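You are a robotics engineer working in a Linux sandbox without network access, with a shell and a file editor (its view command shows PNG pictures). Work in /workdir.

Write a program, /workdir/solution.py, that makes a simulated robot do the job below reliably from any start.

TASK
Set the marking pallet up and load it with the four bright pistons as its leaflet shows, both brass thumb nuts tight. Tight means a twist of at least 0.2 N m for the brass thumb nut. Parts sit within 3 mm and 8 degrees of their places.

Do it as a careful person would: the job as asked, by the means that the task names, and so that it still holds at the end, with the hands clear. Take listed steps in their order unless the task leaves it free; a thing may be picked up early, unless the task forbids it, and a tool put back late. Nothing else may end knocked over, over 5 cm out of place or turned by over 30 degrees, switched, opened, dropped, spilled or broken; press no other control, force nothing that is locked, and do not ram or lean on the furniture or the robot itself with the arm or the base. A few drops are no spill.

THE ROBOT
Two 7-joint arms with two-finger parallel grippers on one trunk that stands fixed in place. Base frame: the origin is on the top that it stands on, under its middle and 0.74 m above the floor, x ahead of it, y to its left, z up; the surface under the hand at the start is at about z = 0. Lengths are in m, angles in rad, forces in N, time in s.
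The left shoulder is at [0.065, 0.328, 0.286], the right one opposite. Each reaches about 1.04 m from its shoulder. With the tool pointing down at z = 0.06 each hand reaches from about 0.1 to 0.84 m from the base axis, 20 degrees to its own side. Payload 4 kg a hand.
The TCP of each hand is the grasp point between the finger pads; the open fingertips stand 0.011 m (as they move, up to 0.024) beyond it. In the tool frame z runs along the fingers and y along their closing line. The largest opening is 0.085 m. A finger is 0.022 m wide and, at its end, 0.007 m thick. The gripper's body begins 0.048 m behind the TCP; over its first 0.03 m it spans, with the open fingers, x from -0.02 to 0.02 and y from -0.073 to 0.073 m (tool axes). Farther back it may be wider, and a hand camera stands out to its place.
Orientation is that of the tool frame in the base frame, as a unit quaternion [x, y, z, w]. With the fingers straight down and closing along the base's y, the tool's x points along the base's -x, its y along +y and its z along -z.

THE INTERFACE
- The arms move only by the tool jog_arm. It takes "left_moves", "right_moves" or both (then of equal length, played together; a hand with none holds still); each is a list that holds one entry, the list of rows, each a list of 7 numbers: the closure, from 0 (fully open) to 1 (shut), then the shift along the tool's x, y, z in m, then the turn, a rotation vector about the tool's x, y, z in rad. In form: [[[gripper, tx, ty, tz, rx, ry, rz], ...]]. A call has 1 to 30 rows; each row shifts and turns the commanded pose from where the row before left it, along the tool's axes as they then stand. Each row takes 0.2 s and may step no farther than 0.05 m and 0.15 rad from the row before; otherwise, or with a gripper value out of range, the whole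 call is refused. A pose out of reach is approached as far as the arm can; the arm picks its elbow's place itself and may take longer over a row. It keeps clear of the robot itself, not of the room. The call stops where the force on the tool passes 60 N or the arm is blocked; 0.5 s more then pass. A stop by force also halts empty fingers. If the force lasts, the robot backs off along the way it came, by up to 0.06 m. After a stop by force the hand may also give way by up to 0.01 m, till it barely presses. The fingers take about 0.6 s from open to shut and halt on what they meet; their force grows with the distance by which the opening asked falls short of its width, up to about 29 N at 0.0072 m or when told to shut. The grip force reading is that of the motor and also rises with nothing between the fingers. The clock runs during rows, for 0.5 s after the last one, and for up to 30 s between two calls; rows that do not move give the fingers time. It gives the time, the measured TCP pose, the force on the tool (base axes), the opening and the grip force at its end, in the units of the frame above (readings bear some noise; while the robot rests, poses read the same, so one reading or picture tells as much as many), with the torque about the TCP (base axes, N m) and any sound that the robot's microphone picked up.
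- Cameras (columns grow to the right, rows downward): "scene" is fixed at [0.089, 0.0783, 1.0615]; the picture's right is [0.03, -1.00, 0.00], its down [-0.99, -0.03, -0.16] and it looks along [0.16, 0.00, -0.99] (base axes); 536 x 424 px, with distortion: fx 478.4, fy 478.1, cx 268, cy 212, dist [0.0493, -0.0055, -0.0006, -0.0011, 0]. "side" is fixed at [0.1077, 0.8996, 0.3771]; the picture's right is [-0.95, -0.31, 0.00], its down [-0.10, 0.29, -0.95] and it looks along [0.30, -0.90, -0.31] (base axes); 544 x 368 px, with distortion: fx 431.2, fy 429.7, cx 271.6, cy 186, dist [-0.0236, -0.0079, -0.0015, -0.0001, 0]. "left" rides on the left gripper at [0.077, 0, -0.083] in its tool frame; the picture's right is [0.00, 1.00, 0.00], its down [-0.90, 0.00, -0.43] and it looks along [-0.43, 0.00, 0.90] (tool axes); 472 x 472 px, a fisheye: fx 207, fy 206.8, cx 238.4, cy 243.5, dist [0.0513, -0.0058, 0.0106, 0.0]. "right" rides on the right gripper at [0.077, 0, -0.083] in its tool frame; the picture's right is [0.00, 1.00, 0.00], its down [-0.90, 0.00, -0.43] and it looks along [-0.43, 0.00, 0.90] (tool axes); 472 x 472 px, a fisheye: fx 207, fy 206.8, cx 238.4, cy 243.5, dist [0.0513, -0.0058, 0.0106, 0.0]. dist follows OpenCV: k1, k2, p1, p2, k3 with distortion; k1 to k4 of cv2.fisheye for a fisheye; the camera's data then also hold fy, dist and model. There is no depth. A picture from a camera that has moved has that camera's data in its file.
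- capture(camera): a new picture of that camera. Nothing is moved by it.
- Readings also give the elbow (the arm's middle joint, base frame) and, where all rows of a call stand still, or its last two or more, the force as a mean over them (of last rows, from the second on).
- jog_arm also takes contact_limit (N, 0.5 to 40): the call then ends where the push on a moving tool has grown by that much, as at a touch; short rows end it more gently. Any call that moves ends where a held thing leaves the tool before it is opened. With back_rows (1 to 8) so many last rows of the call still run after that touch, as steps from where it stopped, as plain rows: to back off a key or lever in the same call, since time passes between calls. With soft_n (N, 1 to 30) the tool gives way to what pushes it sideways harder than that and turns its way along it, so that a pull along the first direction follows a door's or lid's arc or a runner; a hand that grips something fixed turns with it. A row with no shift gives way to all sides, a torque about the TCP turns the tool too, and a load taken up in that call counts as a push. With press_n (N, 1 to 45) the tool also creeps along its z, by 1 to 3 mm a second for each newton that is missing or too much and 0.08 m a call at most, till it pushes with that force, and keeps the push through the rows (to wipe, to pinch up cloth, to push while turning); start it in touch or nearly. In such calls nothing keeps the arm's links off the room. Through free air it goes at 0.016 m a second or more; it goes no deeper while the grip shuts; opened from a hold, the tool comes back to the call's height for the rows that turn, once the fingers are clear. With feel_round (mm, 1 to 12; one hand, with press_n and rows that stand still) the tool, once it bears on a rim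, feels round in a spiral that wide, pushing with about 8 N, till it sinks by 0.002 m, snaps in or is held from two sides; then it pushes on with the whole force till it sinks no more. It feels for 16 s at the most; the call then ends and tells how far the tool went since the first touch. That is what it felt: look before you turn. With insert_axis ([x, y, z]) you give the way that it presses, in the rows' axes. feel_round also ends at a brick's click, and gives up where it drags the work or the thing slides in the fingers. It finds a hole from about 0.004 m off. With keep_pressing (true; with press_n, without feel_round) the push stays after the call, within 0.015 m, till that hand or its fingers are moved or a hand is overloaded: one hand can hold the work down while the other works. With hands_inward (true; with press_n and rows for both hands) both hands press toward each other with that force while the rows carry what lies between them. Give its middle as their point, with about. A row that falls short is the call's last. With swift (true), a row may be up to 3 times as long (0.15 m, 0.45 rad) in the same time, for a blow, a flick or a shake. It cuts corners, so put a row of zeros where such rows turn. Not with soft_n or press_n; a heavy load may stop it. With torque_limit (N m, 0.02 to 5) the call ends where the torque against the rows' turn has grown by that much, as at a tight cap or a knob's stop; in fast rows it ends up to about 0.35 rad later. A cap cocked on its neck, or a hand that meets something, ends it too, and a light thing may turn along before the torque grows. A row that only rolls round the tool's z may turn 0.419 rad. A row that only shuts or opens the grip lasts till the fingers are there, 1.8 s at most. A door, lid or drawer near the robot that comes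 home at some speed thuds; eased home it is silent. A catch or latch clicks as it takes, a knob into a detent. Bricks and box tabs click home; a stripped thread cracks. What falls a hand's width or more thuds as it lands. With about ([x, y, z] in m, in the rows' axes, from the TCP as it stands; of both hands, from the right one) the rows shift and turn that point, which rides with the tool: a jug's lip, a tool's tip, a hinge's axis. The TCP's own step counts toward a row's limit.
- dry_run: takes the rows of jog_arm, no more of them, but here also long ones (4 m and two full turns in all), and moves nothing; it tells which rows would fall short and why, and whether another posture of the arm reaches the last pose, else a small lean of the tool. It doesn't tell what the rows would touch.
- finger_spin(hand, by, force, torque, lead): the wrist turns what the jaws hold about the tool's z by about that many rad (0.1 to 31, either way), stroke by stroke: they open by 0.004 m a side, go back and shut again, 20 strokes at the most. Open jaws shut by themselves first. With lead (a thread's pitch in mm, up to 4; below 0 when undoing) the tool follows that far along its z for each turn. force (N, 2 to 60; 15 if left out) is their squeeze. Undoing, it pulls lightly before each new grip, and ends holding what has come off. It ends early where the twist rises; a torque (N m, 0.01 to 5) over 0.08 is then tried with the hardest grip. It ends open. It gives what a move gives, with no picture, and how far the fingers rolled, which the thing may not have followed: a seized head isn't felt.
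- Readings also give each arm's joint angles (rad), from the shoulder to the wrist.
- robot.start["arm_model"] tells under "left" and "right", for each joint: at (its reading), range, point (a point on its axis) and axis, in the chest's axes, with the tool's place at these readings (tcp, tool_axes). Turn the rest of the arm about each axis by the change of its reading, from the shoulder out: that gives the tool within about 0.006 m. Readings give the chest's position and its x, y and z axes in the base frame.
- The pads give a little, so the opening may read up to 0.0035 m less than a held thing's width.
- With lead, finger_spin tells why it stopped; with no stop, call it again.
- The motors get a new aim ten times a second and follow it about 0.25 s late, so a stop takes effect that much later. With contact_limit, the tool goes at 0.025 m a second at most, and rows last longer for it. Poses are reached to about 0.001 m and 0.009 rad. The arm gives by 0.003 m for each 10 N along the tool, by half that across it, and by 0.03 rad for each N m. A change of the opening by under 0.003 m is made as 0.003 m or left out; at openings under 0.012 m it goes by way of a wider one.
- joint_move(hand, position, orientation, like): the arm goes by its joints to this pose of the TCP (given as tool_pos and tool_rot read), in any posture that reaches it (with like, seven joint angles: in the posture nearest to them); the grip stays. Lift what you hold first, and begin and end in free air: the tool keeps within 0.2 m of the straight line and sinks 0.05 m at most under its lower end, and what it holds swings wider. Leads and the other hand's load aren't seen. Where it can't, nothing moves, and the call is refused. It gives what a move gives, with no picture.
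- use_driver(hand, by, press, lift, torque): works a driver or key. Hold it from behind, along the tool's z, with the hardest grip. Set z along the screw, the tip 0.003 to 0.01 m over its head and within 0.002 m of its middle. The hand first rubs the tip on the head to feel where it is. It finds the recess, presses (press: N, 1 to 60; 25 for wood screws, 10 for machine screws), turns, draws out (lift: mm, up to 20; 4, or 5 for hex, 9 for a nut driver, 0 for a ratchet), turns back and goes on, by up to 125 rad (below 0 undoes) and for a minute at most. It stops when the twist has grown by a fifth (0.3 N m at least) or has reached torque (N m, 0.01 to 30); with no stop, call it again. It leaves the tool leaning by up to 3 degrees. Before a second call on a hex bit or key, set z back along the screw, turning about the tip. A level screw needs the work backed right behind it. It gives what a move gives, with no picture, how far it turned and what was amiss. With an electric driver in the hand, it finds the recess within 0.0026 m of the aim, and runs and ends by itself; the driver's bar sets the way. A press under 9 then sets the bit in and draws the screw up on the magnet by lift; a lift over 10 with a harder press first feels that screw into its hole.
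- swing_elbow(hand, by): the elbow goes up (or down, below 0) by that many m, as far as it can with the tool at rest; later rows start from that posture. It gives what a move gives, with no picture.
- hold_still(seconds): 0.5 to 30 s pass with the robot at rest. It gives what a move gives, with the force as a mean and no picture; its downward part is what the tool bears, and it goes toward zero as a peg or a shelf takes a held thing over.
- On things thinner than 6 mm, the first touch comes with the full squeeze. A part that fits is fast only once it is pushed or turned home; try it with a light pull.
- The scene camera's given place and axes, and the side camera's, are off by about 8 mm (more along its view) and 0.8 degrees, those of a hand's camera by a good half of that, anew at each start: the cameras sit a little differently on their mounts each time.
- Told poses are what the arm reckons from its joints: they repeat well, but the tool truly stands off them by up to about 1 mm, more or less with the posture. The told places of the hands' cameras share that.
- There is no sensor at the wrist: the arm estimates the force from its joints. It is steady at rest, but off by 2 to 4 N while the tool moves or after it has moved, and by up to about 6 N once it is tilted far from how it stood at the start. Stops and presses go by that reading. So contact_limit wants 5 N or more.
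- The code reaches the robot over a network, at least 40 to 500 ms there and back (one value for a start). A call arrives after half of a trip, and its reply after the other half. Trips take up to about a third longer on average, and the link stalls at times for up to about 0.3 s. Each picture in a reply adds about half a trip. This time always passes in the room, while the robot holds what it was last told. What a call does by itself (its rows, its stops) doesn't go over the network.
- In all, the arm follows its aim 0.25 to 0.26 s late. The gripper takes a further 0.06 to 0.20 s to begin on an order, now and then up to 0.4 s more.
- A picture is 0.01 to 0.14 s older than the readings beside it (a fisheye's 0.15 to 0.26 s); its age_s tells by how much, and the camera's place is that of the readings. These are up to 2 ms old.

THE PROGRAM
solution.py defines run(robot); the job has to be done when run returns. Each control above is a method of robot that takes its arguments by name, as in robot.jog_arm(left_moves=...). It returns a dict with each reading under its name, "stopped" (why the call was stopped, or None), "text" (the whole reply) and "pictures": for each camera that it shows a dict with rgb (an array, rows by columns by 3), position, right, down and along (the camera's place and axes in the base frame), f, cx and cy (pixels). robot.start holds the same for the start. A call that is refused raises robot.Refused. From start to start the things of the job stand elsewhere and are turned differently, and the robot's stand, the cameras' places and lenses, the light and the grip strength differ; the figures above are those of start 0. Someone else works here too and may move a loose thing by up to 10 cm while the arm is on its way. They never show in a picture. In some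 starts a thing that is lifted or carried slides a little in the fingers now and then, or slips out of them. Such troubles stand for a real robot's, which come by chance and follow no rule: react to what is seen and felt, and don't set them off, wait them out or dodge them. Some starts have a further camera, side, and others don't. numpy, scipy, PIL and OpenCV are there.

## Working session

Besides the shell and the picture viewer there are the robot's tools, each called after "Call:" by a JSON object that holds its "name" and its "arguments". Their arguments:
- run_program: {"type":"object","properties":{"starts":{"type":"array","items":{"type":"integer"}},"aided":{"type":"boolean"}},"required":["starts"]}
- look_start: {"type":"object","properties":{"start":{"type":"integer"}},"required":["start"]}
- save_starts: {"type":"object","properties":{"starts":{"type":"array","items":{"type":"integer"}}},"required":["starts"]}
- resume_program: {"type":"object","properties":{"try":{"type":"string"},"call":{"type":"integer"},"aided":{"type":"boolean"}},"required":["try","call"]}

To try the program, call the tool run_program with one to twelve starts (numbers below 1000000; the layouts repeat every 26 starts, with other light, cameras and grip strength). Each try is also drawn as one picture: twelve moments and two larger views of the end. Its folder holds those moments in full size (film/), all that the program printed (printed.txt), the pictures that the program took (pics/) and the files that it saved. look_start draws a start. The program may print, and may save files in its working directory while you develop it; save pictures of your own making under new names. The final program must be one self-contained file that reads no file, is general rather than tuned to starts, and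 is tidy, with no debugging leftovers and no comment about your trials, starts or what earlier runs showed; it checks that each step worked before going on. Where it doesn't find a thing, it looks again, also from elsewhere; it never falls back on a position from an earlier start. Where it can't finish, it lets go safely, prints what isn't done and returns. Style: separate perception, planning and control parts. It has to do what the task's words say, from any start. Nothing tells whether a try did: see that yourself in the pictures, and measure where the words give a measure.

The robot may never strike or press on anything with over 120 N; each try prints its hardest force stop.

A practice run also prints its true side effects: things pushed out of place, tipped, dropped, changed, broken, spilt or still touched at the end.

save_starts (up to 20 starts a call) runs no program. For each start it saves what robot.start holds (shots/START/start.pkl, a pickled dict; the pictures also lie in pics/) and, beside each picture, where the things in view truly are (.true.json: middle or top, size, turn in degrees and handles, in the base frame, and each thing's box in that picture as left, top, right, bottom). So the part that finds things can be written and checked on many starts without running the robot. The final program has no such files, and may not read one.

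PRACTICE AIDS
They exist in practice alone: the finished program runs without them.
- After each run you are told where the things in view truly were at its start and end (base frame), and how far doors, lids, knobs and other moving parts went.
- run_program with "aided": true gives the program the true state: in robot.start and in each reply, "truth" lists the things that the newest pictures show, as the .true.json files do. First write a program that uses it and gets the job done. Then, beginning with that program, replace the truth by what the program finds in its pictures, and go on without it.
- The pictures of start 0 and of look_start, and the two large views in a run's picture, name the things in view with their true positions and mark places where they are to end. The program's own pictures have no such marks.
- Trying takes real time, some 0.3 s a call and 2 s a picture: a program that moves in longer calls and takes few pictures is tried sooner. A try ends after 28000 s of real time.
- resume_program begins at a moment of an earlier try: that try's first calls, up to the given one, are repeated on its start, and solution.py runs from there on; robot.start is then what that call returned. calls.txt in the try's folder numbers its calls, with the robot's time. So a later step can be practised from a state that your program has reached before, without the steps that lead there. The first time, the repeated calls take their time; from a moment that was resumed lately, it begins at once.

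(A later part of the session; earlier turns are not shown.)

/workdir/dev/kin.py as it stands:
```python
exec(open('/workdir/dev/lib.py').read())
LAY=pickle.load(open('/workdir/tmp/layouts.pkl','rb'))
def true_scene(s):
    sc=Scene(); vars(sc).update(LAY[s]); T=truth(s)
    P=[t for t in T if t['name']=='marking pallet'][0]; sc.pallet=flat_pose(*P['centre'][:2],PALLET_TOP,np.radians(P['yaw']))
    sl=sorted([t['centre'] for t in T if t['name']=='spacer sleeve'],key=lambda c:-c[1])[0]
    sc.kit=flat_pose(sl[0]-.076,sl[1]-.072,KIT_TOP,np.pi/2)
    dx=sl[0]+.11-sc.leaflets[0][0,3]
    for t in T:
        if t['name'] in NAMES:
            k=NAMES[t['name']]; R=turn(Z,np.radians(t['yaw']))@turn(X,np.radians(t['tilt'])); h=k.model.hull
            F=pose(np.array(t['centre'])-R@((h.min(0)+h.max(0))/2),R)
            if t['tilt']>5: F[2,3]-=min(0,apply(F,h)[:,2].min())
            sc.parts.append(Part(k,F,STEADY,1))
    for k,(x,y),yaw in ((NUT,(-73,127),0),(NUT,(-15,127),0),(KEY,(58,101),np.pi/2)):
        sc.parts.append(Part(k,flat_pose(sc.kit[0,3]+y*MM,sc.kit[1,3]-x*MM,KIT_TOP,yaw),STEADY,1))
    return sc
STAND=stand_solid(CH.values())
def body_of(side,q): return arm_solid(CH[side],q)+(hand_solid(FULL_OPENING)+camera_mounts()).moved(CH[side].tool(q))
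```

```bash
cd /workdir && cat dev/views.py dev/pic.py dev/cover.py; ls runs/026_start7 runs/026_start7/pics | head -40
```

```text
"""views_of(run) -> {call: View} with the calibrated mounts and robot blockers, without replaying"""
exec(open('/workdir/dev/replay.py').read())
import re
def views_of(run,src=True):
    d='/workdir/runs/'+run; log=load_log(d)
    if 'View' not in globals(): load_code(d,src)
    sts=sorted(glob.glob(d+'/state_*.pkl')); st=pickle.load(open(sts[-1],'rb'))
    off=int(re.search(r'#(\d+)',open(d+'/printed.txt').read()).group(1))-1
    class R: start={**st['start'],**log[0][2]}
    rig=Rig(R); out={}
    for n,(name,kw,r) in enumerate(log):
        if isinstance(r,str) or n==0: continue
        if name!='capture':
            for a in rig.arms: a.read(r)
            continue
        (cam,p),=decode(r)['pictures'].items()
        if cam not in st['arms'] or st['arms'][cam]['mount'] is None: continue
        v=rig.view(p); v.frame=v.told@st['arms'][cam]['mount']; v.trust=1; a=[a for a in rig.arms if a.side==cam][0]; v.tool=a.tool; v.opening=a.opening; out[n+off]=v
    return out
def scene_at(run,n):
    f=[f for f in sorted(glob.glob('/workdir/runs/%s/state_*.pkl'%run)) if int(f[-7:-4])<=n][-1]; st=pickle.load(open(f,'rb')); sc=Scene()
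    vars(sc).update(st['scene']); sc.clutter=Solid(**st['clutter'])
    for k,F,steady,score,grain,g,*_ in st['parts']: sc.parts.append(Part(STEPS[k],F,STEADY if steady else LEANING,score,0,grain,STEPS[k].goals[g[0]] if g else None))
    return sc
"""python3 dev/pic.py run call1 call2 ... [--crop x0 y0 x1 y1] -> tmp/p.png"""
import sys; exec(open('/workdir/dev/replay.py').read())
a=sys.argv[1:]; box=None
if '--crop' in a: i=a.index('--crop'); box=[int(v) for v in a[i+1:i+5]]; a=a[:i]
d='/workdir/runs/'+a[0]; log=load_log(d); import re
off=0
m=re.search(r'#(\d+)',open(d+'/printed.txt').read()); off=int(m.group(1))-1
ims=[]
for n in a[1:]:
    name,kw,r=log[int(n)-off]; im=cv2.imread(PICS[list(r['pictures'].values())[0]['rgb']])
    if box: im=im[box[1]:box[3],box[0]:box[2]]
    s=(1500//min(len(a)-1,3) if len(a)>2 else 900)/im.shape[1]; im=cv2.resize(im,None,fx=s,fy=s,interpolation=cv2.INTER_CUBIC)
    im=(255*(im/255.)**.75).astype(np.uint8); cv2.putText(im,n,(5,22),0,.7,(0,0,255),2); ims.append(im)
c=min(3,len(ims))
while len(ims)%c: ims.append(0*ims[0])
cv2.imwrite('/workdir/tmp/p.png',np.vstack([np.hstack(ims[i:i+c]) for i in range(0,len(ims),c)]))
"""python3 dev/cover.py kindindex tilt n seed [wall]: plans the recovery of fallen parts in random places"""
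import sys; ARGS=sys.argv[1:]; sys.argv=sys.argv[:1]
exec(open('/workdir/dev/plan.py').read())
def setup(s,k):
    sc,scout,h=fake(s)
    for kk in STEPS[:STEPS.index(k)]:
        for g in kk.goals:
            L=sc.loose(kk)
            if L: sc.parts.remove(L[0])
            sc.parts.append(Part(kk,sc.pallet@g,STEADY,1,goal=g))
    scout.arm=min(scout.rig.arms,key=lambda a:-a.chain.shoulder[1]*sc.middle()[1])
    return sc,scout,h
def throw(sc,scout,p,tilt,rng,wall):
    k=p.kind; home=p.middle*[1,1,0]; obs=sc.obstacles(p)[1:]+scout.rig.stand
    while 1:
        R=turn(Z,rng.uniform(0,6.3))@turn(X,np.radians(tilt))@turn(Z,rng.uniform(0,6.3) if k.is_round or k in SPIGOTS else 0)
        c=home+unit(sc.pallet[:3,3]*[1,1,0]-home)*rng.uniform(0,.08)+rng.normal(0,.05,3)*[1,1,0]
        if c[0]<0 or c[1]>sc.bench_end-.02: continue
        for lev in (0,PALLET_TOP,KIT_TOP):
            F=pose(c+(lev-(k.model.hull@R[2]).min())*Z,R); pts=lambda F:apply(F,np.vstack([k.model.hull,k.model.creases[0][::4]]))
            if obs.distance(pts(F)+.0005*Z).min()>0 and (lev==0 or obs.distance(apply(F,k.model.solid.centre[0])*[1,1,0]+(lev-.002)*Z)<0): break
        else: continue
        if wall:
            way=unit(np.cross(R[:,2],Z))*rng.choice([-1,1]) if tilt%180 else turn(Z,rng.uniform(0,6.3))@X
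            for i in range(80):
                if obs.distance(pts(shifted(F,way*.002))+.0005*Z).min()<=0: break
                F=shifted(F,way*.002)
            else: continue
            if lev and obs.distance(F[:3,3]*[1,1,0]+(lev-.002)*Z)>0: continue
        p.frame=F; return lev
def recover(sc,scout,h,p):
    k=p.kind; out=[]
    for _ in range(5):
        t=time.time()
        try: arm,st,T=h.choose(p)
        except Trouble as e: return out+['FAIL(%.0fs)'%(time.time()-t)]
        scout.arm=arm; d=scout.planner(arm,p).placing(k,st.grip,st.hold,T); arm.posture=d.entry; p.frame=d.tool@d.hold
        tl=round(np.degrees(tilt_of(p.frame)))
        out.append('%s%.1f/g%d/p%.0f/l%.0f>%s/l%.0f(%.0fs)'%(arm.side[0],st.cost,k.grips.index(st.grip),180-np.degrees(tilt_of(st.hold)),180-np.degrees(tilt_of(st.tool)),'GOAL' if d.target.goal is not None else tl,180-np.degrees(tilt_of(d.tool)),time.time()-t))
        if d.target.goal is not None: return out
        if tl==TIPPING:
            R=swing(p.frame[:3,2],unit(unit(p.frame[:3,2]*[1,1,0])*.23+Z))@p.frame[:3,:3]; p.frame=pose(p.frame[:3,3]*[1,1,0]-(k.model.hull@R[2]).min()*Z,R)
    return out+['LOOP']
if __name__=='__main__' and ARGS:
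    k=STEPS[int(ARGS[0])]; tilt=float(ARGS[1]); wall=len(ARGS)>4
    for i in range(int(ARGS[2])):
        rng=np.random.default_rng(int(ARGS[3])*100+i); s=int(rng.integers(26)); sc,scout,h=setup(s,k); p=sc.loose(k)[rng.integers(len(sc.loose(k)))]
        lev=throw(sc,scout,p,tilt,rng,wall); txt='%d L%d %s t%.0f (%.0f %.0f) lev%.0f'%(int(ARGS[3])*100+i,s,k.name,tilt,*p.frame[:2,3]*1e3,lev*1e3)
        print(txt,*recover(sc,scout,h,p),flush=True)
runs/026_start7:
calls.txt
film
film.png
log_00.pkl
log_01.pkl
pics
printed.txt
solution.py
state_037.pkl
state_043.pkl
state_052.pkl
state_062.pkl
state_072.pkl
state_082.pkl
state_092.pkl
state_102.pkl
state_112.pkl
state_122.pkl
state_132.pkl
state_142.pkl
state_152.pkl
state_162.pkl
state_172.pkl
state_182.pkl

runs/026_start7/pics:
053_left.json
053_left.png
057_left.json
057_left.png
060_left.json
060_left.png
064_left.json
064_left.png
068_left.json
068_left.png
072_left.json
072_left.png
076_left.json
```

```bash
cd /workdir && python3 dev/pic.py 026_start7 40 43 52 && cat dev/plan.py | head -40
```

```text
"""python3 dev/plan.py s1 s2 ...: plans the whole job on the true scene"""
exec(open('/workdir/dev/kin.py').read())
class R0:
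    def __init__(s,n): s.start=start(n)
def fake(s):
    sc=true_scene(s); scout=Scout.__new__(Scout); scout.rig=Rig(R0(s)); scout.scene=sc
    sp=sc.ground.spots; sc.ground.bare[...,0]=(sp[...,1]<sc.bench_end)&(sp[...,1]>sc.bench_end-.8)&(sp[...,0]<.6)
    for a in scout.rig.arms: a.rest=a.posture=rest_posture(a.chain,sc.obstacles()+scout.rig.stand)
    scout.arm=scout.rig.arms[0]; scout.look_at=lambda *a,**k:None
    return sc,scout,Handler(scout)
def plan_job(s):
    sc,scout,h=fake(s); out=[]; t0=time.time()
    for _ in range(30):
        k=sc.next_kind()
        if not k: break
        if not sc.loose(k): out.append(k.name[:3]+':none'); sc.parts.append(Part(k,sc.pallet@sc.open_goals(k)[0],STEADY,1,goal=sc.open_goals(k)[0])); continue
        p=sc.loose(k)[0]; t=time.time()
        try: arm,st,T=h.choose(p)
        except Trouble as e: out.append(k.name[:3]+':FAIL'); p.goal=sc.open_goals(k)[0]; p.frame=sc.pallet@p.goal; continue
        scout.arm=arm; d=scout.planner(arm,p).placing(k,st.grip,st.hold,T); arm.posture=d.entry
        p.frame=d.tool@d.hold; p.goal=d.target.goal
        out.append('%s:%s%.1f/p%.0f%s%s%s'%(k.name[:3],arm.side[0],st.cost,180-np.degrees(tilt_of(st.hold)),'g%d'%k.grips.index(st.grip)*int(st.grip is not k.grips[0]),'' if p.goal is not None else '>'+show(p.frame),'(%.0fs)'%(time.time()-t) if time.time()-t>4 else ''))
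    print(s,' '.join(out),'%.0fs'%(time.time()-t0),flush=True)
if __name__=='__main__' and len(sys.argv)>1:
    for s in sys.argv[1:]: plan_job(int(s))
```

View /workdir/tmp/p.png

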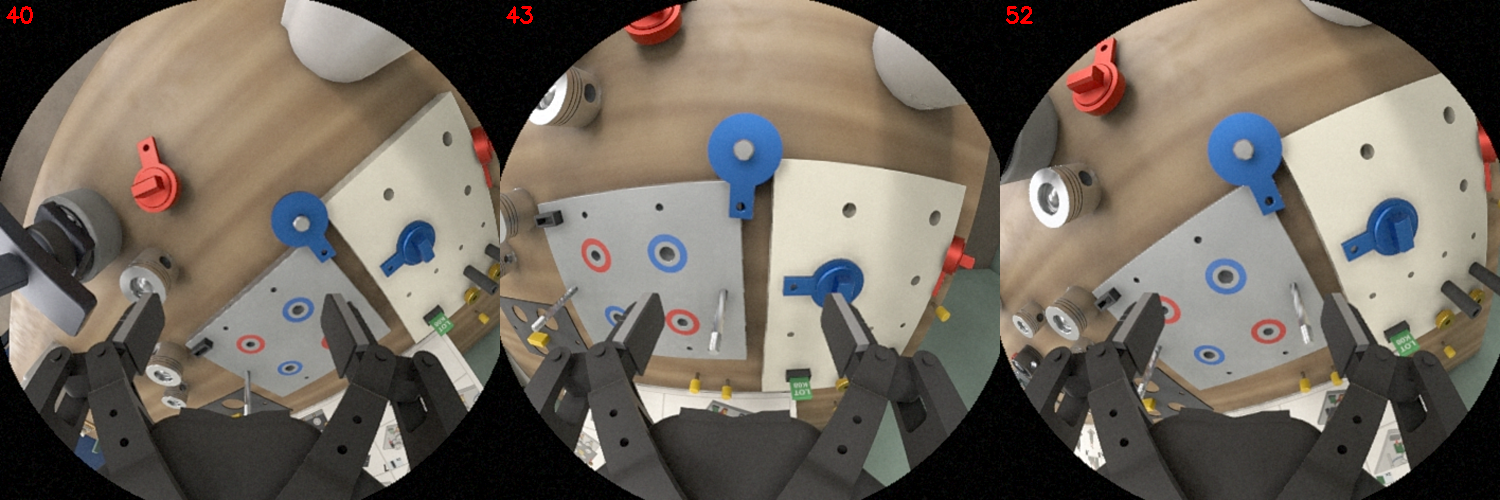

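```bash
cd /workdir && cat src/58_scene.py
```

```text
class Scene:
    """What is known of the bench, kept up to date from the hands' pictures."""

    def __init__(self):
        self.views, self.parts, self.leaflets = [], [], []
        self.pallet = self.kit = self.bench_end = self.changed = None
        self.clutter, self.ground = Solid(), Ground()
        self.leads, self.upset, self.epoch = [], {PIN}, 0

    def read_layout(self, views):
        """Finds the things that stay where they are; what a picture doesn't show is kept."""
        if self.pallet is None:
            fits = [find_pallet(view) for view in views]
            fit = max(fits, key=lambda f: f.support * min(1, f.counts[0] / 400))
            if fit.support < 0.6 or fit.counts[0] < 300:
                return
            self.pallet = levelled(fit.frame)
        kit = find_kit(views, self.pallet)
        self.kit = self.kit if kit is None else kit
        self.leaflets = find_leaflets(views) or self.leaflets
        beyond = (self.pallet if self.kit is None else self.kit)[1, 3] + 0.08
        self.bench_end = find_bench_end(views, beyond) or self.bench_end or beyond

    def middle(self):
        """The middle of the work place."""
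        return np.mean([frame[:3, 3] for _, frame in self.boards()], axis=0)

    def expect_change(self, point, kind):
        """Notes that things near a point may no longer lie as they were seen, and that a kind may have fallen."""
        self.changed, self.epoch, self.leads = np.array(point) * [1, 1, 0], len(self.views), []
        self.upset.add(kind)

    def boards(self):
        return [(model, frame) for model, frame in ((PALLET, self.pallet), (KIT, self.kit)) if frame is not None]

    def furniture(self):
        things = self.boards() + [(LEAFLET, frame) for frame in self.leaflets]
        return joined(model.solid.moved(frame) for model, frame in things)

    def room(self):
        """The bench top, the wall behind the leaflets, and the space past the bench's end behind the arm."""
        wall = min([frame[0, 3] for frame in self.leaflets], default=0.55) / MM + 190
        return (block((-1500, 1500), (-2000, 2000), (-200, 0)) + block((wall, 1500), (-2000, 2000), (0, 2000))
                + block((-900, 50), (self.bench_end / MM, 2000), (0, 2000)) + self.stands())

    def stands(self):
        return joined(LEAFLET_STAND.moved(frame) for frame in self.leaflets)

    def obstacles(self, but=None):
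        return self.room() + self.furniture() + self.clutter + self.solids(but)

    def solids(self, but=None):
        return joined(part.solid for part in self.parts if part is not but)

    def sight(self, view, but=None):
        """A picture with all that may hide something in it."""
        return view, view.blockers + self.furniture().grown(-0.7 * MM) + self.solids(but).grown(-0.3 * MM)

    def levels_under(self, view, ray, but=None):
        """The heights of the tops on which a thing along this ray may stand; the mask plate has holes."""
        plates = [(model.blob.moved(frame), 0.03) for model, frame in self.boards()]
        plates += [(part.solid[1:], np.inf) for part in self.parts if part.kind is MASK and part is not but]
        levels = [0.0]
        for plate, margin in plates:
            centre, axes, half = plate.centre[0], plate.axes[0], plate.half[0]
            point = view.eye + ray * (centre[2] + half[2] + 0.02 - view.eye[2]) / ray[2]
            inside = np.min((half - np.abs((point - centre) @ axes))[:2])
            if inside > -0.015:
                levels = [centre[2] + half[2]] + levels * int(inside < margin)
        return levels

    def loose(self, kind):
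        return [part for part in self.parts if part.kind is kind and part.goal is None]

    def missing(self, kind):
        return sum(part.kind is kind and part.trusted for part in self.parts) < len(kind.goals)

    def hints(self, kinds, near):
        """Points worth a close look for some kinds, the best first, each with the doubtful part there, if any."""
        colours = {kind.model.colour for kind in kinds}
        hints = [(part.score, part.kind.model.colour, part.middle, part)
                 for part in self.parts if part.kind in kinds and not part.trusted]
        hints += [(LIKELY, colour, point, None) for colour, point in self.leads if colour in colours]
        hints = [(score - 0.3 * norm(point - near), *rest, point, part) for score, *rest, point, part in hints]
        return [(point, part) for worth, colour, point, part in sorted(hints, key=lambda hint: -hint[0])
                if worth > LIKELY or colour in BRIGHT]

    def open_goals(self, kind):
        return [goal for goal in kind.goals if all(part.goal is not goal for part in self.parts)]

    def next_kind(self):
        """The kind of the leaflet's first step that is still to do."""
        return next((kind for kind in STEPS if self.open_goals(kind)), None)

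    def claim_goal(self, part, least=LIKELY):
        """Counts a part as seated if it is seen in one of its open places; a pin has to pass through a tab too."""
        for goal in self.open_goals(part.kind):
            distance, angle = part.kind.mismatch(part.frame, self.pallet @ goal)
            if (part.score > least and distance < 0.0025 and angle < 0.12
                    and (part.kind is not PIN or norm(self.tab_offset(goal)) < 0.005)):
                part.goal = goal

    def notice_seated(self, part, least=LIKELY):
        """Counts a part that shows in its place as seated; a nut counts only once it is felt to be tight."""
        if part.kind is not NUT:
            self.claim_goal(part, least)

    def stud_under(self, part):
        """The place of the stud on which a nut sits that is still to be tightened, if it does."""
        for goal in self.open_goals(NUT) if part.kind is NUT and not part.fallen else ():
            offset = (part.frame - self.pallet @ goal)[:3, 3]
            if norm(offset[:2]) < 0.008 and offset[2] > -0.004:
                return goal
        return None

    def strays(self):
        """Loose parts that lie on the pallet."""
        plate = PALLET.solid[:1].moved(self.pallet)
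        return [part for part in self.parts if part.goal is None and part.score > LIKELY
                and plate.distance(part.middle * [1, 1, 0] + 0.01 * Z) < 0.002]

    def witnesses(self, part, view):
        """The sharpest earlier pictures that show a place from other sides than this one does."""
        point, chosen = part.middle, [view]
        earlier = [v for v in self.views[part.since:] if v is not view and v.pixel_size(point) < 2.2 * MM]
        for other in sorted(earlier[-40:], key=lambda v: v.pixel_size(point)):
            if (all(unit(point - other.eye) @ unit(point - v.eye) < 0.97 for v in chosen)
                    and other.sees(point) and other.blockers.entry(other.eye, point) > 1):
                chosen.append(other)
        return chosen[1:3]

    def refine(self, part, view, known=None):
        """A part fitted to a picture, and to earlier ones as far as they agree."""
        kind, model = part.kind, part.model
        reaches = (9, 6) * (model is kind.lying) + (4, 3, 2, 1.5)
        sights = [self.sight(v, known) for v in [view] + self.witnesses(part, view)]
        frame = part.frame
        fit = fit_edges(model, frame, sights[:1], part.spread, reaches)
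        if fit.supports[0] > 0.35 and len(sights) > 1:
            joint = fit_edges(model, fit.frame if part.spread is STEADY else frame, sights, part.spread, reaches)
            if joint.supports[0] > fit.supports[0] - 0.08:
                fit = joint
        strain = 0.0
        if part.spread is STEADY:
            middle = apply(fit.frame, model.middle)
            strain = 0.3 * ramp(abs(middle[2] - part.middle[2]), 0.003, 0.007)
            fit.frame = turned(fit.frame, swing(fit.frame[:3, :3] @ frame[2, :3], Z), middle)
            fit.frame[2, 3] = frame[2, 3]
        elif fit.supports[0] > 0.35:
            fit = self.rested(model, fit, sights[:len(fit.supports)], known)
        agreeing = sum(max(0, support - 0.4) for support in fit.supports[1:])
        score = fit.supports[0] + 0.15 * agreeing + 0.03 * (part.spread is STEADY) - strain
        if kind in PISTONS and part.fallen:
            depth, too_far = groove_depth(kind, fit.frame, *sights[0]), ramp(view.pixel_size(part.middle) / MM, 1.15, 1.4)
            score = score * max(0.9 * too_far, ramp(depth, 0.01, 0.03)) + 0.35 * ramp(depth, 0.01, 0.06)
        elif kind in PISTONS:
            score *= ramp(crown_share(kind, fit.frame, *sights[0]), 0.55, 0.9)
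        if kind is SLEEVE:
            outline, _ = match_outlines(view, model, fit.frame[None], sights[0][1], self.lookalikes("dark", known))
            score *= ramp(outline[0], 0.15, 0.6)
        if tilt_of(fit.frame) > FALLEN:
            score -= 0.2 * ramp(abs(self.clearance(model, fit.frame, known)), 0.003, 0.01)
        return Part(kind, fit.frame, part.spread, score, part.since, view.pixel_size(part.middle), None, fit.counts[0])

    def orient(self, part, view, known=None):
        """Settles what a part's outline leaves open: where a piston's bore points, which end of the key is its top."""
        model, point = part.kind.model, part.middle
        if part.kind is KEY and part.fallen and label_contrast(part.frame, view) < 0:
            part.frame = turned(part.frame, turn(part.frame[:3, 1], np.pi), point)
        if part.kind in PISTONS and not part.fallen:
            views = [v for v in self.views[part.since:] if v.sees(point) and v.blockers.entry(v.eye, point) > 1]
            views.sort(key=lambda v: -norm(np.cross(unit(v.eye - point), part.frame[:3, 2])) / v.pixel_size(point))
            sights = [self.sight(v, known) for v in views[:8]]
            sights = [s for s in sights if fit_edges(model, part.frame, [s], STEADY, ()).support > 0.4]
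            angle, part.bore = bore_angle(part.kind, part.frame, sights)
            part.frame = part.frame @ flat_pose(0, 0, 0, angle * (part.bore > 0))

    def clearance(self, model, frame, known):
        """How far a thing in this pose would float over all that could bear it, or else sink into it."""
        firm = joined(p.solid for p in self.parts if (p.goal is not None or p.kind is MASK) and p is not known)
        return (self.room() + self.furniture() + firm).distance(apply(frame, model.hull)).min()

    def rested(self, model, fit, sights, known):
        """A fit slid along the line of sight till it touches what lies under it, if the pictures agree."""
        view = sights[0][0]
        ray = unit(apply(fit.frame, model.middle) - view.eye)
        lowest = apply(fit.frame, model.hull)[:, 2].min()
        drop = min((level - lowest for level in self.levels_under(view, ray, known)), key=abs)
        again = fit_edges(model, shifted(fit.frame, ray * drop / ray[2]), sights, (3, 3, 0.2, 1.5, 1.5, 5), (2, 1.5))
        return again if again.support > fit.support - 0.04 else fit

    def seats_near(self, kind, view, ray):
        """The open places of a kind that lie along a ray."""
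        frames = [self.pallet @ goal for goal in self.open_goals(kind)]
        return [frame for frame in frames
                if norm(np.cross(apply(frame, kind.model.middle) - view.eye, ray)) < kind.model.blob_radius]

    def guesses(self, kind, fallen, view, ray, known):
        """Poses of a kind, fallen or more or less upright, whose outlines match what is seen along a ray."""
        tilts, (_, blockers) = kind.falls if fallen else (0,) + kind.leans, self.sight(view, known)
        if not tilts:
            return []
        model, turns = kind.look(fallen), resting_turns(kind, tilts)
        levels = self.levels_under(view, ray, known)
        frames = np.concatenate([resting_poses(model, turns, view, ray, level) for level in levels])
        matches = match_outlines(view, model, frames, blockers, self.lookalikes(model.colour, known))
        seats = self.seats_near(kind, view, ray) if kind is self.next_kind() and not fallen else []
        return best_outlines(kind, *matches, 10 if fallen else 4) + [(SURE, frame) for frame in seats]

    def identify(self, view, ray, colour, known=None, tracked=None):
        """The part of this colour that best explains what is seen along a ray, if any does.

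        Of two poses that fit alike, the one that accounts for more edges is the better. A kind that
        nothing has upset is taken to be fallen only if it fits much better so.
        """
        kinds = [kind for kind in STEPS if kind.model.colour == colour and self.open_goals(kind)]
        found, since = [tracked] * bool(tracked), known.since if known else self.epoch
        for fallen, kind in itertools.product((False, True), kinds):
            if fallen and kind not in self.upset and any(part.score > CERTAIN for part in found):
                continue
            for i, (outline, frame) in enumerate(self.guesses(kind, fallen, view, ray, known)):
                rests = np.abs(frame[2, :3]).max() > 0.999 or kind.is_round
                for spread in [STEADY] * int(rests) + [LEANING] * int(not rests or fallen and i < 2):
                    part = self.refine(Part(kind, frame, spread, since=since), view, known)
                    part.score = 0.75 * part.score + 0.25 * outline - fallen * (0.03 if kind in self.upset else 0.1)
                    found.append(part)
        found = [part for part in found if part.score > LIKELY]
        return max(found, default=None, key=lambda part: part.score * (
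            1 + part.edges / max(other.edges for other in found if other.kind is part.kind)))

    def lookalikes(self, colour, but=None):
        """Known things that show the same colour."""
        solid = joined(part.solid for part in self.parts if part is not but and part.kind.model.colour == colour)
        if colour in SEATS:
            solid += joined(rod(41, (0, 1), x, y) for x, y in SEATS[colour]).moved(self.pallet)
        return solid

    def unexplained(self, view, colour, but=None):
        """Rays through the middles of the patches of a colour that nothing known accounts for."""
        mask = (view.layer(colour) * view.unblocked() > 0.5).astype(np.uint8)
        rays = view.rays(np.stack([columns, rows], axis=-1))
        spots = view.eye + rays * (-view.eye[2] / np.minimum(rays[:, 2:], -0.3))
        beyond = 0.0 if colour == "dark" else 0.06
        keep = (rays[:, 2] < -0.3) & (spots[:, 1] < self.bench_end + beyond)
        keep &= (spots[:, 0] > -0.04 - 2 * beyond) & (spots[:, 0] < 0.8)
        hiding = self.lookalikes(colour, but) + self.stands()
        hiding += self.furniture() if colour == "silver" else Solid()
        if colour == "dark":
            hiding += joined(solid.moved(frame) for model, frame in self.boards() for _, solid in model.paints[1:])
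            hiding += joined(part.solid for part in self.loose(MASK))
        keep[keep] = np.isinf(hiding.grown(2 * MM).entry(view.eye, spots[keep]))
        mask[rows[~keep], columns[~keep]] = 0
        _, _, stats, centres = cv2.connectedComponentsWithStats(mask)
        radii = [kind.model.blob_radius for kind in STEPS if kind.model.colour == colour]
        found = []
        for area, ray in zip(stats[1:, cv2.CC_STAT_AREA], view.rays(centres[1:])):
            grain = view.pixel_size(view.eye + ray * (0.02 - view.eye[2]) / ray[2])
            if grain < 2.4 * MM and 0.4 * min(radii) < grain * math.sqrt(area) < 2.6 * max(radii):
                found.append(ray)
        return found

    def in_sight(self, view, part):
        _, blockers = self.sight(view, part)
        points = apply(part.frame, part.model.blob.grown(-MM).hull().reshape(-1, 3))
        points = points[points[:, 2] >= np.median(points[:, 2]) - MM]
        clear = view.sample(view.unblocked(), view.project(points)) > 0.99
        return np.mean(clear & (blockers.entry(view.eye, points) > 1)) > 0.75

    def update(self, view, focus=None, enough=np.inf):
        """Checks the loose parts in a new picture and looks for missing ones.

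        The part in focus is identified afresh, unless it fits well enough where it was.
        """
        self.views.append(view)
        for part in [p for p in self.parts if p.goal is None]:
            if part is focus:
                self.recheck(part, view, enough, False)
            elif view.pixel_size(part.middle) < max(MM, 0.8 * part.grain) and self.in_sight(view, part):
                self.recheck(part, view, CERTAIN if part.spread is STEADY else np.inf, part.score > SURE)
        self.find_missing(view)
        fixed = self.furniture() + self.stands()
        self.ground.note(view, fixed + joined(part.solid for part in self.parts if part.trusted))
        self.clutter = self.ground.clutter(self.bench_end, fixed + self.solids())

    def find_missing(self, view):
        """Adds the missing parts that a picture shows; a bright patch that matches none is kept as a lead."""
        self.leads = [(colour, point) for colour, point in self.leads if self.solids().distance(point) > 0.015]
        for colour in dict.fromkeys(kind.model.colour for kind in STEPS if self.missing(kind)):
            for ray in self.unexplained(view, colour):
                part = self.identify(view, ray, colour)
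                if part and (self.solids() + self.stands()).distance(part.middle) > 2 * MM:
                    self.orient(part, view)
                    self.parts.append(part)
                    self.notice_seated(part)
                elif not part and colour in BRIGHT:
                    self.leads.append((colour, view.eye + ray * (0.02 - view.eye[2]) / ray[2]))
        self.parts = [part for part in self.parts if part.trusted or self.missing(part.kind)]

    def recheck(self, part, view, enough, spared):
        """Fits a part anew; one that isn't confirmed is forgotten, or only doubted if it is to be spared."""
        seen = self.refine(part, view, part)
        if seen.score < enough:
            colour, ray = part.kind.model.colour, unit(part.middle - view.eye)
            if seen.score < SURE:
                patches = [other for other in self.unexplained(view, colour, part)
                           if norm(np.cross(other, part.middle - view.eye)) < 0.025]
                ray = max(patches, key=ray.dot, default=ray)
            seen = self.identify(view, ray, colour, part, seen) or seen
        if seen.score > LIKELY:
            self.orient(seen, view, part)
            vars(part).update(vars(seen))
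            self.notice_seated(part)
        elif spared:
            part.score = SURE
        else:
            self.parts.remove(part)

    def check_seated(self, views):
        """Forgets the seated parts that these pictures should show in their places and don't."""
        for part in [p for p in self.parts if p.goal is not None]:
            sights = [self.sight(view, part) for view in views if self.in_sight(view, part)]
            if sights:
                fits = [fit_edges(part.kind.model, shifted(part.frame, lift * MM * Z), sights, SEATED, (4, 3, 2, 1.5))
                        for lift in (0, 5, 10)]
                best = max(fits, key=lambda fit: fit.support + 0.08 * (fit is fits[0]))
                distance, _ = part.kind.mismatch(best.frame, self.pallet @ part.goal)
                if max(best.supports) < DOUBTFUL or distance > 0.003 and best.support > FAIR:
                    self.parts.remove(part)

    def fit_loaded_pallet(self, view, frame, reaches):
        seated = joined(part.solid for part in self.parts if part.goal is not None)
        loose = joined(part.solid for part in self.parts if part.goal is None)
        blockers = view.blockers + (loose + seated.moved(frame @ inverse(self.pallet))).grown(0.5 * MM)
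        return fit_edges(PALLET, frame, [(view, blockers)], (4, 4, 0.4, 0.1, 0.1, 2), reaches)

    def follow_pallet(self, view):
        """Fits the pallet in a new picture, and tells whether it was found.

        Small differences are mostly the arm's own errors and count only in part.
        """
        fit = self.fit_loaded_pallet(view, self.pallet, (3, 2, 1.5, 1.5))
        if fit.counts[0] < 60:
            return True
        if fit.support < SURE:
            anew = levelled(find_pallet(view).frame)
            anew = anew @ flat_pose(0, 0, 0, np.pi * (anew[:, 0] @ self.pallet[:, 0] < 0))
            fits = [self.fit_loaded_pallet(view, frame, (6, 4, 3, 2, 1.5)) for frame in (self.pallet, anew)]
            fit = max([fit] + [f for f in fits if f.counts[0] > 60], key=lambda f: f.support)
        if fit.support < SURE:
            return False
        distance, _ = gap(fit.frame, self.pallet)
        moved = distance > MM and fit.support > max(0.75, self.fit_loaded_pallet(view, self.pallet, ()).support + 0.15)
        self.set_pallet(between(self.pallet, fit.frame, 1.0 if moved else 0.4 * min(1, MM / distance)))
        return True

    def set_pallet(self, frame):
        frame = levelled(frame)
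        for part in self.parts:
            if part.goal is not None:
                part.frame = frame @ inverse(self.pallet) @ part.frame
        self.pallet = frame

    @staticmethod
    def find_held(view, kind, grip, tool, hold):
        """Where a held part sits in the tool's axes; it may have slid down or swung between the pads."""
        sights, fits, pivot = [(view, view.blockers)], [], apply(hold, grip.centre)
        axes, lean = swing(tool[:3, 2], -Z) @ tool[:3, :3], np.pi - tilt_of(tool)
        for swung in (0, -7, 7, -16, 16, -28, 28):
            guess = tool @ turned(hold, turn(Y, math.radians(swung)), pivot)
            spread = (0.35 + lean, 0.5, 1.5, 0.3, 3 if swung else 0.7, 1.5)
            for slid in (0, 3, 6, 10):
                fit = fit_edges(kind.model, shifted(guess, -slid * MM * Z), sights, spread, (4, 3, 2, 1.5), axes)
                if not fits or fit.support > 0.7 or not swung and fit.support > FAIR:
                    fits.append((fit.support - 0.05 * bool(slid) - 0.08 * bool(swung), fit))
            best = max(fits, key=lambda option: option[0])[1]
            if best.support > (CERTAIN if swung else LIKELY):
                break
        return Fit(inverse(tool) @ best.frame, best.supports, best.counts)

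    def find_seated(self, view, kind, frame, known=None):
        """A part at the pose in which it was put down; a piston hardly stands out against the pallet."""
        fit = fit_edges(kind.model, frame, [self.sight(view, known)], SEATED, (3, 2, 1.5))
        score, spread = fit.support + 0.12 * (kind in PISTONS), STEADY if tilt_of(frame) < 0.1 else LEANING
        return Part(kind, fit.frame, spread, score, len(self.views), view.pixel_size(frame[:3, 3]))

    def spigot_at(self, goal):
        """The seated spigot whose tab belongs over one of the pins' places."""
        spigots = [part for part in self.parts if part.kind in SPIGOTS and part.goal is not None]
        return next((part for part in spigots if norm((part.goal - goal)[:2, 3]) < 0.05), None)

    def tab_offset(self, goal):
        """How far the hole in a spigot's tab is from the pallet's hole under a pin's place."""
        spigot = self.spigot_at(goal)
        if spigot is None:
            return np.ones(3)
        return (apply(spigot.frame, np.array(TAB_HOLE) * MM) - apply(self.pallet, goal[:3, 3])) * [1, 1, 0]

    def follow_tab(self, view, goal):
        """Fits the turn of the spigot at a pin's place, which is free till it is pinned."""
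        part = self.spigot_at(goal)
        seat, sights = self.pallet @ part.goal, [self.sight(view, part)]
        guesses = [part.kind.twin(seat, part.frame, True), *(seat @ pose(matrix=turn(Z, np.radians(range(-35, 36, 7)))))]
        fits = [fit_edges(part.kind.model, guess, sights, (0.3, 0.3, 0.2, 0.1, 0.1, 4), (4, 3, 2, 1.5))
                for guess in guesses]
        best = max(fits, key=lambda fit: fit.support + 0.04 * (fit is fits[0]))
        if best.support > LIKELY:
            part.frame = best.frame
```

```bash
cd /workdir && cat dev/hooks.py | head -150; cat dev/kin.py | head -30
```

```text
# ---------------- dev hooks ----------------
import pickle, time, sys, os, traceback
np.set_printoptions(precision=3, suppress=True, linewidth=220)
def show(F): return '(%.1f %.1f %.1f) yaw %.1f tilt %.1f' % (*(F[:3, 3] * 1000), np.degrees(yaw_of(F)), np.degrees(tilt_of(F)))
def rel(A, B):
    D = inverse(A) @ B
    return 'd %s r %s' % ((D[:3, 3] * 1000).round(1), np.degrees(rotvec(D[:3, :3])).round(1))
DEV = dict(n=0, job=None)
class Recorder:
    def __init__(s, robot):
        s._r, s.Refused, s.start = robot, robot.Refused, robot.start
        s.f = type(robot).__name__ != 'Fake'
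        s.dump('start', {}, robot.start)
    def dump(s, name, kw, r):
        if not s.f: return
        if isinstance(r, dict):
            r = dict(r); r['pictures'] = {c: {**p, 'rgb': int(np.asarray(p['rgb']).sum())} for c, p in r.get('pictures', {}).items()}
        with open('log_%02d.pkl' % (DEV['n'] // 150), 'ab') as f: pickle.dump((name, kw, r), f)
    def __getattr__(s, name):
        def call(**kw):
            DEV['n'] += 1
            try: r = getattr(s._r, name)(**kw)
            except s.Refused as e:
                s.dump(name, kw, str(e)); print('  #%d REFUSED' % DEV['n'], name, e); raise
            s.dump(name, kw, r)
            if name == 'capture': print('  #%d capture' % DEV['n']); return r
            side = kw.get('hand') or ('left' if 'left_moves' in kw else 'right')
            extra = ' | '.join(l.replace('the force on the tool changed by as much as was asked; the commanded pose now lies on the row\'s line, as far along as the tool got', 'TOUCH').replace(' (left hand)', '').replace('the left tool went since the first touch', 'went') for l in r['text'].split('\n') if not l.startswith(('time', 'left_', 'right_', 'chest', 'right joints', 'left joints')))
            opts = {k: v for k, v in kw.items() if k not in ('hand', 'position', 'orientation', 'like', 'left_moves', 'right_moves', 'insert_axis')}
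            p = np.array(r[side + '_tool_pos']) * 1000
            aim = [a for a in DEV['job'].scout.rig.arms if a.side == side][0].aim
            err = (p - aim[:3, 3] * 1000).round(1) if name == 'jog_arm' else ''
            print('  #%d %s %s %s %s e%s F%s op %.1f t %.0f %s' % (DEV['n'], side[0], name[:5], opts or '', p.round(1), err, np.array(r[side + '_ft_force']), r[side + '_opening'] * 1000, r['time'], extra))
            return r
        return call
def trace(cls, name, after=None, before=None):
    f = getattr(cls, name)
    def g(*a, **k):
        if before: before(*a, **k)
        t = time.process_time(); r = f(*a, **k)
        if after: after(r, time.process_time() - t, *a, **k)
        return r
    setattr(cls, name, g)
def ptxt(p): return '%s %s sc %.2f gr %.2f %s' % (p.kind.name, show(p.frame), p.score, p.grain * 1000, 'S' if p.spread is STEADY else 'L') + (' bore %.1f' % p.bore if p.kind in PISTONS else '')
def before_update(sc, view, focus=None, enough=0): DEV['parts'] = list(sc.parts); DEV['old'] = None if focus is None else focus.frame
def after_update(r, t, sc, view, focus=None, enough=0):
    for p in sc.parts:
        if p not in DEV['parts']: print('     + ' + ptxt(p))
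    for p in DEV['parts']:
        if p not in sc.parts: print('     - ' + ptxt(p))
    if focus is not None: print('     focus', ptxt(focus), rel(DEV['old'], focus.frame))
    if t > 3: print('     update %.1f s' % t)
trace(Scene, 'update', after_update, before_update)
_held = Scene.find_held
Scene.find_held = lambda sc, *a: _held(*a)
trace(Scene, 'find_held', lambda r, t, sc, v, k, grip, tool, hold: print('     held sup %.2f n %d' % (r.support, r.counts[0]), 'shift', ((apply(r.frame, k.model.middle) - apply(hold, k.model.middle)) * 1000).round(1), 'rot', np.degrees(rotvec(r.frame[:3, :3] @ hold[:3, :3].T)).round(1)))
trace(Scene, 'fit_loaded_pallet', lambda r, t, sc, v, F, reaches: reaches and print('     pallet sup %.2f n %d' % (r.support, r.counts[0]), rel(sc.pallet, r.frame)))
trace(Handler, 'felt_twist', lambda r, t, *a: print('== TWIST %.3f' % r))
trace(Scout, 'inspect', None, lambda s: print('== INSPECT'))
trace(Scene, 'find_seated', lambda r, t, sc, v, k, F, *a: print('     seated', ptxt(r), 'vs release', rel(F, r.frame), 'vs goal', min((rel(sc.pallet @ g, k.twin(r.frame, sc.pallet @ g)) for g in k.goals if norm((sc.pallet @ g - r.frame)[:2, 3]) < .02), default='')))
trace(Scene, 'follow_tab', lambda r, t, sc, v, g: print('     tab hole off by', (sc.tab_offset(g) * 1000).round(1)))
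trace(Planner, 'spinning', lambda r, t, *a: print('== SPIN', None if r is None else 'lean %.0f cost %.1f' % (180 - np.degrees(tilt_of(r.tool)), r.cost)))
trace(Handler, 'choose', lambda r, t, j, p: print('== PICK', ptxt(p), r[0].side, 'cost %.1f pitch %.0f grip %d' % (r[1].cost, 180 - np.degrees(tilt_of(r[1].hold)), p.kind.grips.index(r[1].grip)), 'goal' if r[1].target.goal is not None else 'STAGE%.0f' % np.degrees(tilt_of(r[1].target.frames[0])), '%.1fs' % t))
trace(Planner, 'placing', lambda r, t, *a: print('== PUT', None if r is None else '%s cost %.1f' % (show(r.tool @ r.hold), r.cost)))
trace(Scout, 'calibrate', lambda r, t, j, a: print('== mount', show(a.mount), 'pallet', show(j.scene.pallet)))
trace(Scout, 'survey', lambda r, t, j: print('== SURVEY\n' + '\n'.join('     ' + ptxt(p) for p in sorted(j.scene.parts, key=lambda p: p.kind.name))))
def save_state(j, kind):
    j = j.scout
    if not j.rig.robot.f: return
    sc = j.scene
    st = dict(n=DEV['n'], start={k: v for k, v in DEV['start'].items() if k != 'pictures'}, arm=j.arm.side, ground={k: getattr(sc.ground, k).astype(bool) for k in ('bare', 'filled', 'searched')}, clutter=vars(sc.clutter),
              scene={k: getattr(sc, k) for k in ('pallet', 'kit', 'leaflets', 'bench_end', 'changed')},
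              arms={a.side: dict(mount=a.mount, rest=a.rest, closure=a.closure, aim=a.aim) for a in j.rig.arms},
              parts=[(STEPS.index(p.kind), p.frame, p.spread is STEADY, p.score, p.grain, [i for i, g in enumerate(p.kind.goals) if g is p.goal], p.bore) for p in sc.parts], upset=[STEPS.index(k) for k in sc.upset])
    pickle.dump(st, open('state_%03d.pkl' % DEV['n'], 'wb')); print('== STATE', DEV['n'], kind.name)
trace(Job, 'advance', None, save_state)
_run, _init = run, Job.__init__
def init(j, robot):
    _init(j, robot); DEV['job'] = j
Job.__init__ = init
def load_state(j):
    st, sc = DEV['state'], j.scene
    vars(sc).update(st['scene']); vars(sc.ground).update(st['ground']); sc.ground.filled = sc.ground.filled.astype(int); sc.clutter = Solid(**st['clutter'])
    for a in j.rig.arms:
        vars(a).update(st['arms'][a.side])
        if a.side == st['arm']: j.arm = a
    sc.upset |= {STEPS[k] for k in st.get('upset', [])}
    for k, F, steady, score, grain, g, *bore in st['parts']:
        sc.parts.append(Part(STEPS[k], F, STEADY if steady else LEANING, score, 0, grain, STEPS[k].goals[g[0]] if g else None, 0, 0))
def run(robot):
    DEV['start'] = robot.start
    if RESUME:
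        sts = [pickle.load(open(f if f[0] == '/' else '/workdir/runs/%s/state_%03d.pkl' % (f.split(':')[0], int(f.split(':')[1])), 'rb')) for f in RESUME.split(',')]
        st = DEV['state'] = min(sts, key=lambda st: sum(norm(a['aim'][:3, 3] - robot.start[s + '_tool_pos']) for s, a in st['arms'].items())); DEV['n'] = st['n']
        robot.start.setdefault('arm_model', st['start']['arm_model']); robot.start.setdefault('pictures', {})
        Scout.survey = load_state
    t = time.time()
    try: _run(Recorder(robot))
    except Exception: print('CRASH'); traceback.print_exc(file=sys.stdout)
    print('real %.0f s cpu %.0f s calls %d' % (time.time() - t, time.process_time(), DEV['n']))
exec(open('/workdir/dev/lib.py').read())
LAY=pickle.load(open('/workdir/tmp/layouts.pkl','rb'))
def true_scene(s):
    sc=Scene(); vars(sc).update(LAY[s]); T=truth(s)
    P=[t for t in T if t['name']=='marking pallet'][0]; sc.pallet=flat_pose(*P['centre'][:2],PALLET_TOP,np.radians(P['yaw']))
    sl=sorted([t['centre'] for t in T if t['name']=='spacer sleeve'],key=lambda c:-c[1])[0]
    sc.kit=flat_pose(sl[0]-.076,sl[1]-.072,KIT_TOP,np.pi/2)
    dx=sl[0]+.11-sc.leaflets[0][0,3]
    for t in T:
        if t['name'] in NAMES:
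            k=NAMES[t['name']]; R=turn(Z,np.radians(t['yaw']))@turn(X,np.radians(t['tilt'])); h=k.model.hull
            F=pose(np.array(t['centre'])-R@((h.min(0)+h.max(0))/2),R)
            if t['tilt']>5: F[2,3]-=min(0,apply(F,h)[:,2].min())
            sc.parts.append(Part(k,F,STEADY,1))
    for k,(x,y),yaw in ((NUT,(-73,127),0),(NUT,(-15,127),0),(KEY,(58,101),np.pi/2)):
        sc.parts.append(Part(k,flat_pose(sc.kit[0,3]+y*MM,sc.kit[1,3]-x*MM,KIT_TOP,yaw),STEADY,1))
    return sc
STAND=stand_solid(CH.values())
def body_of(side,q): return arm_solid(CH[side],q)+(hand_solid(FULL_OPENING)+camera_mounts()).moved(CH[side].tool(q))
```

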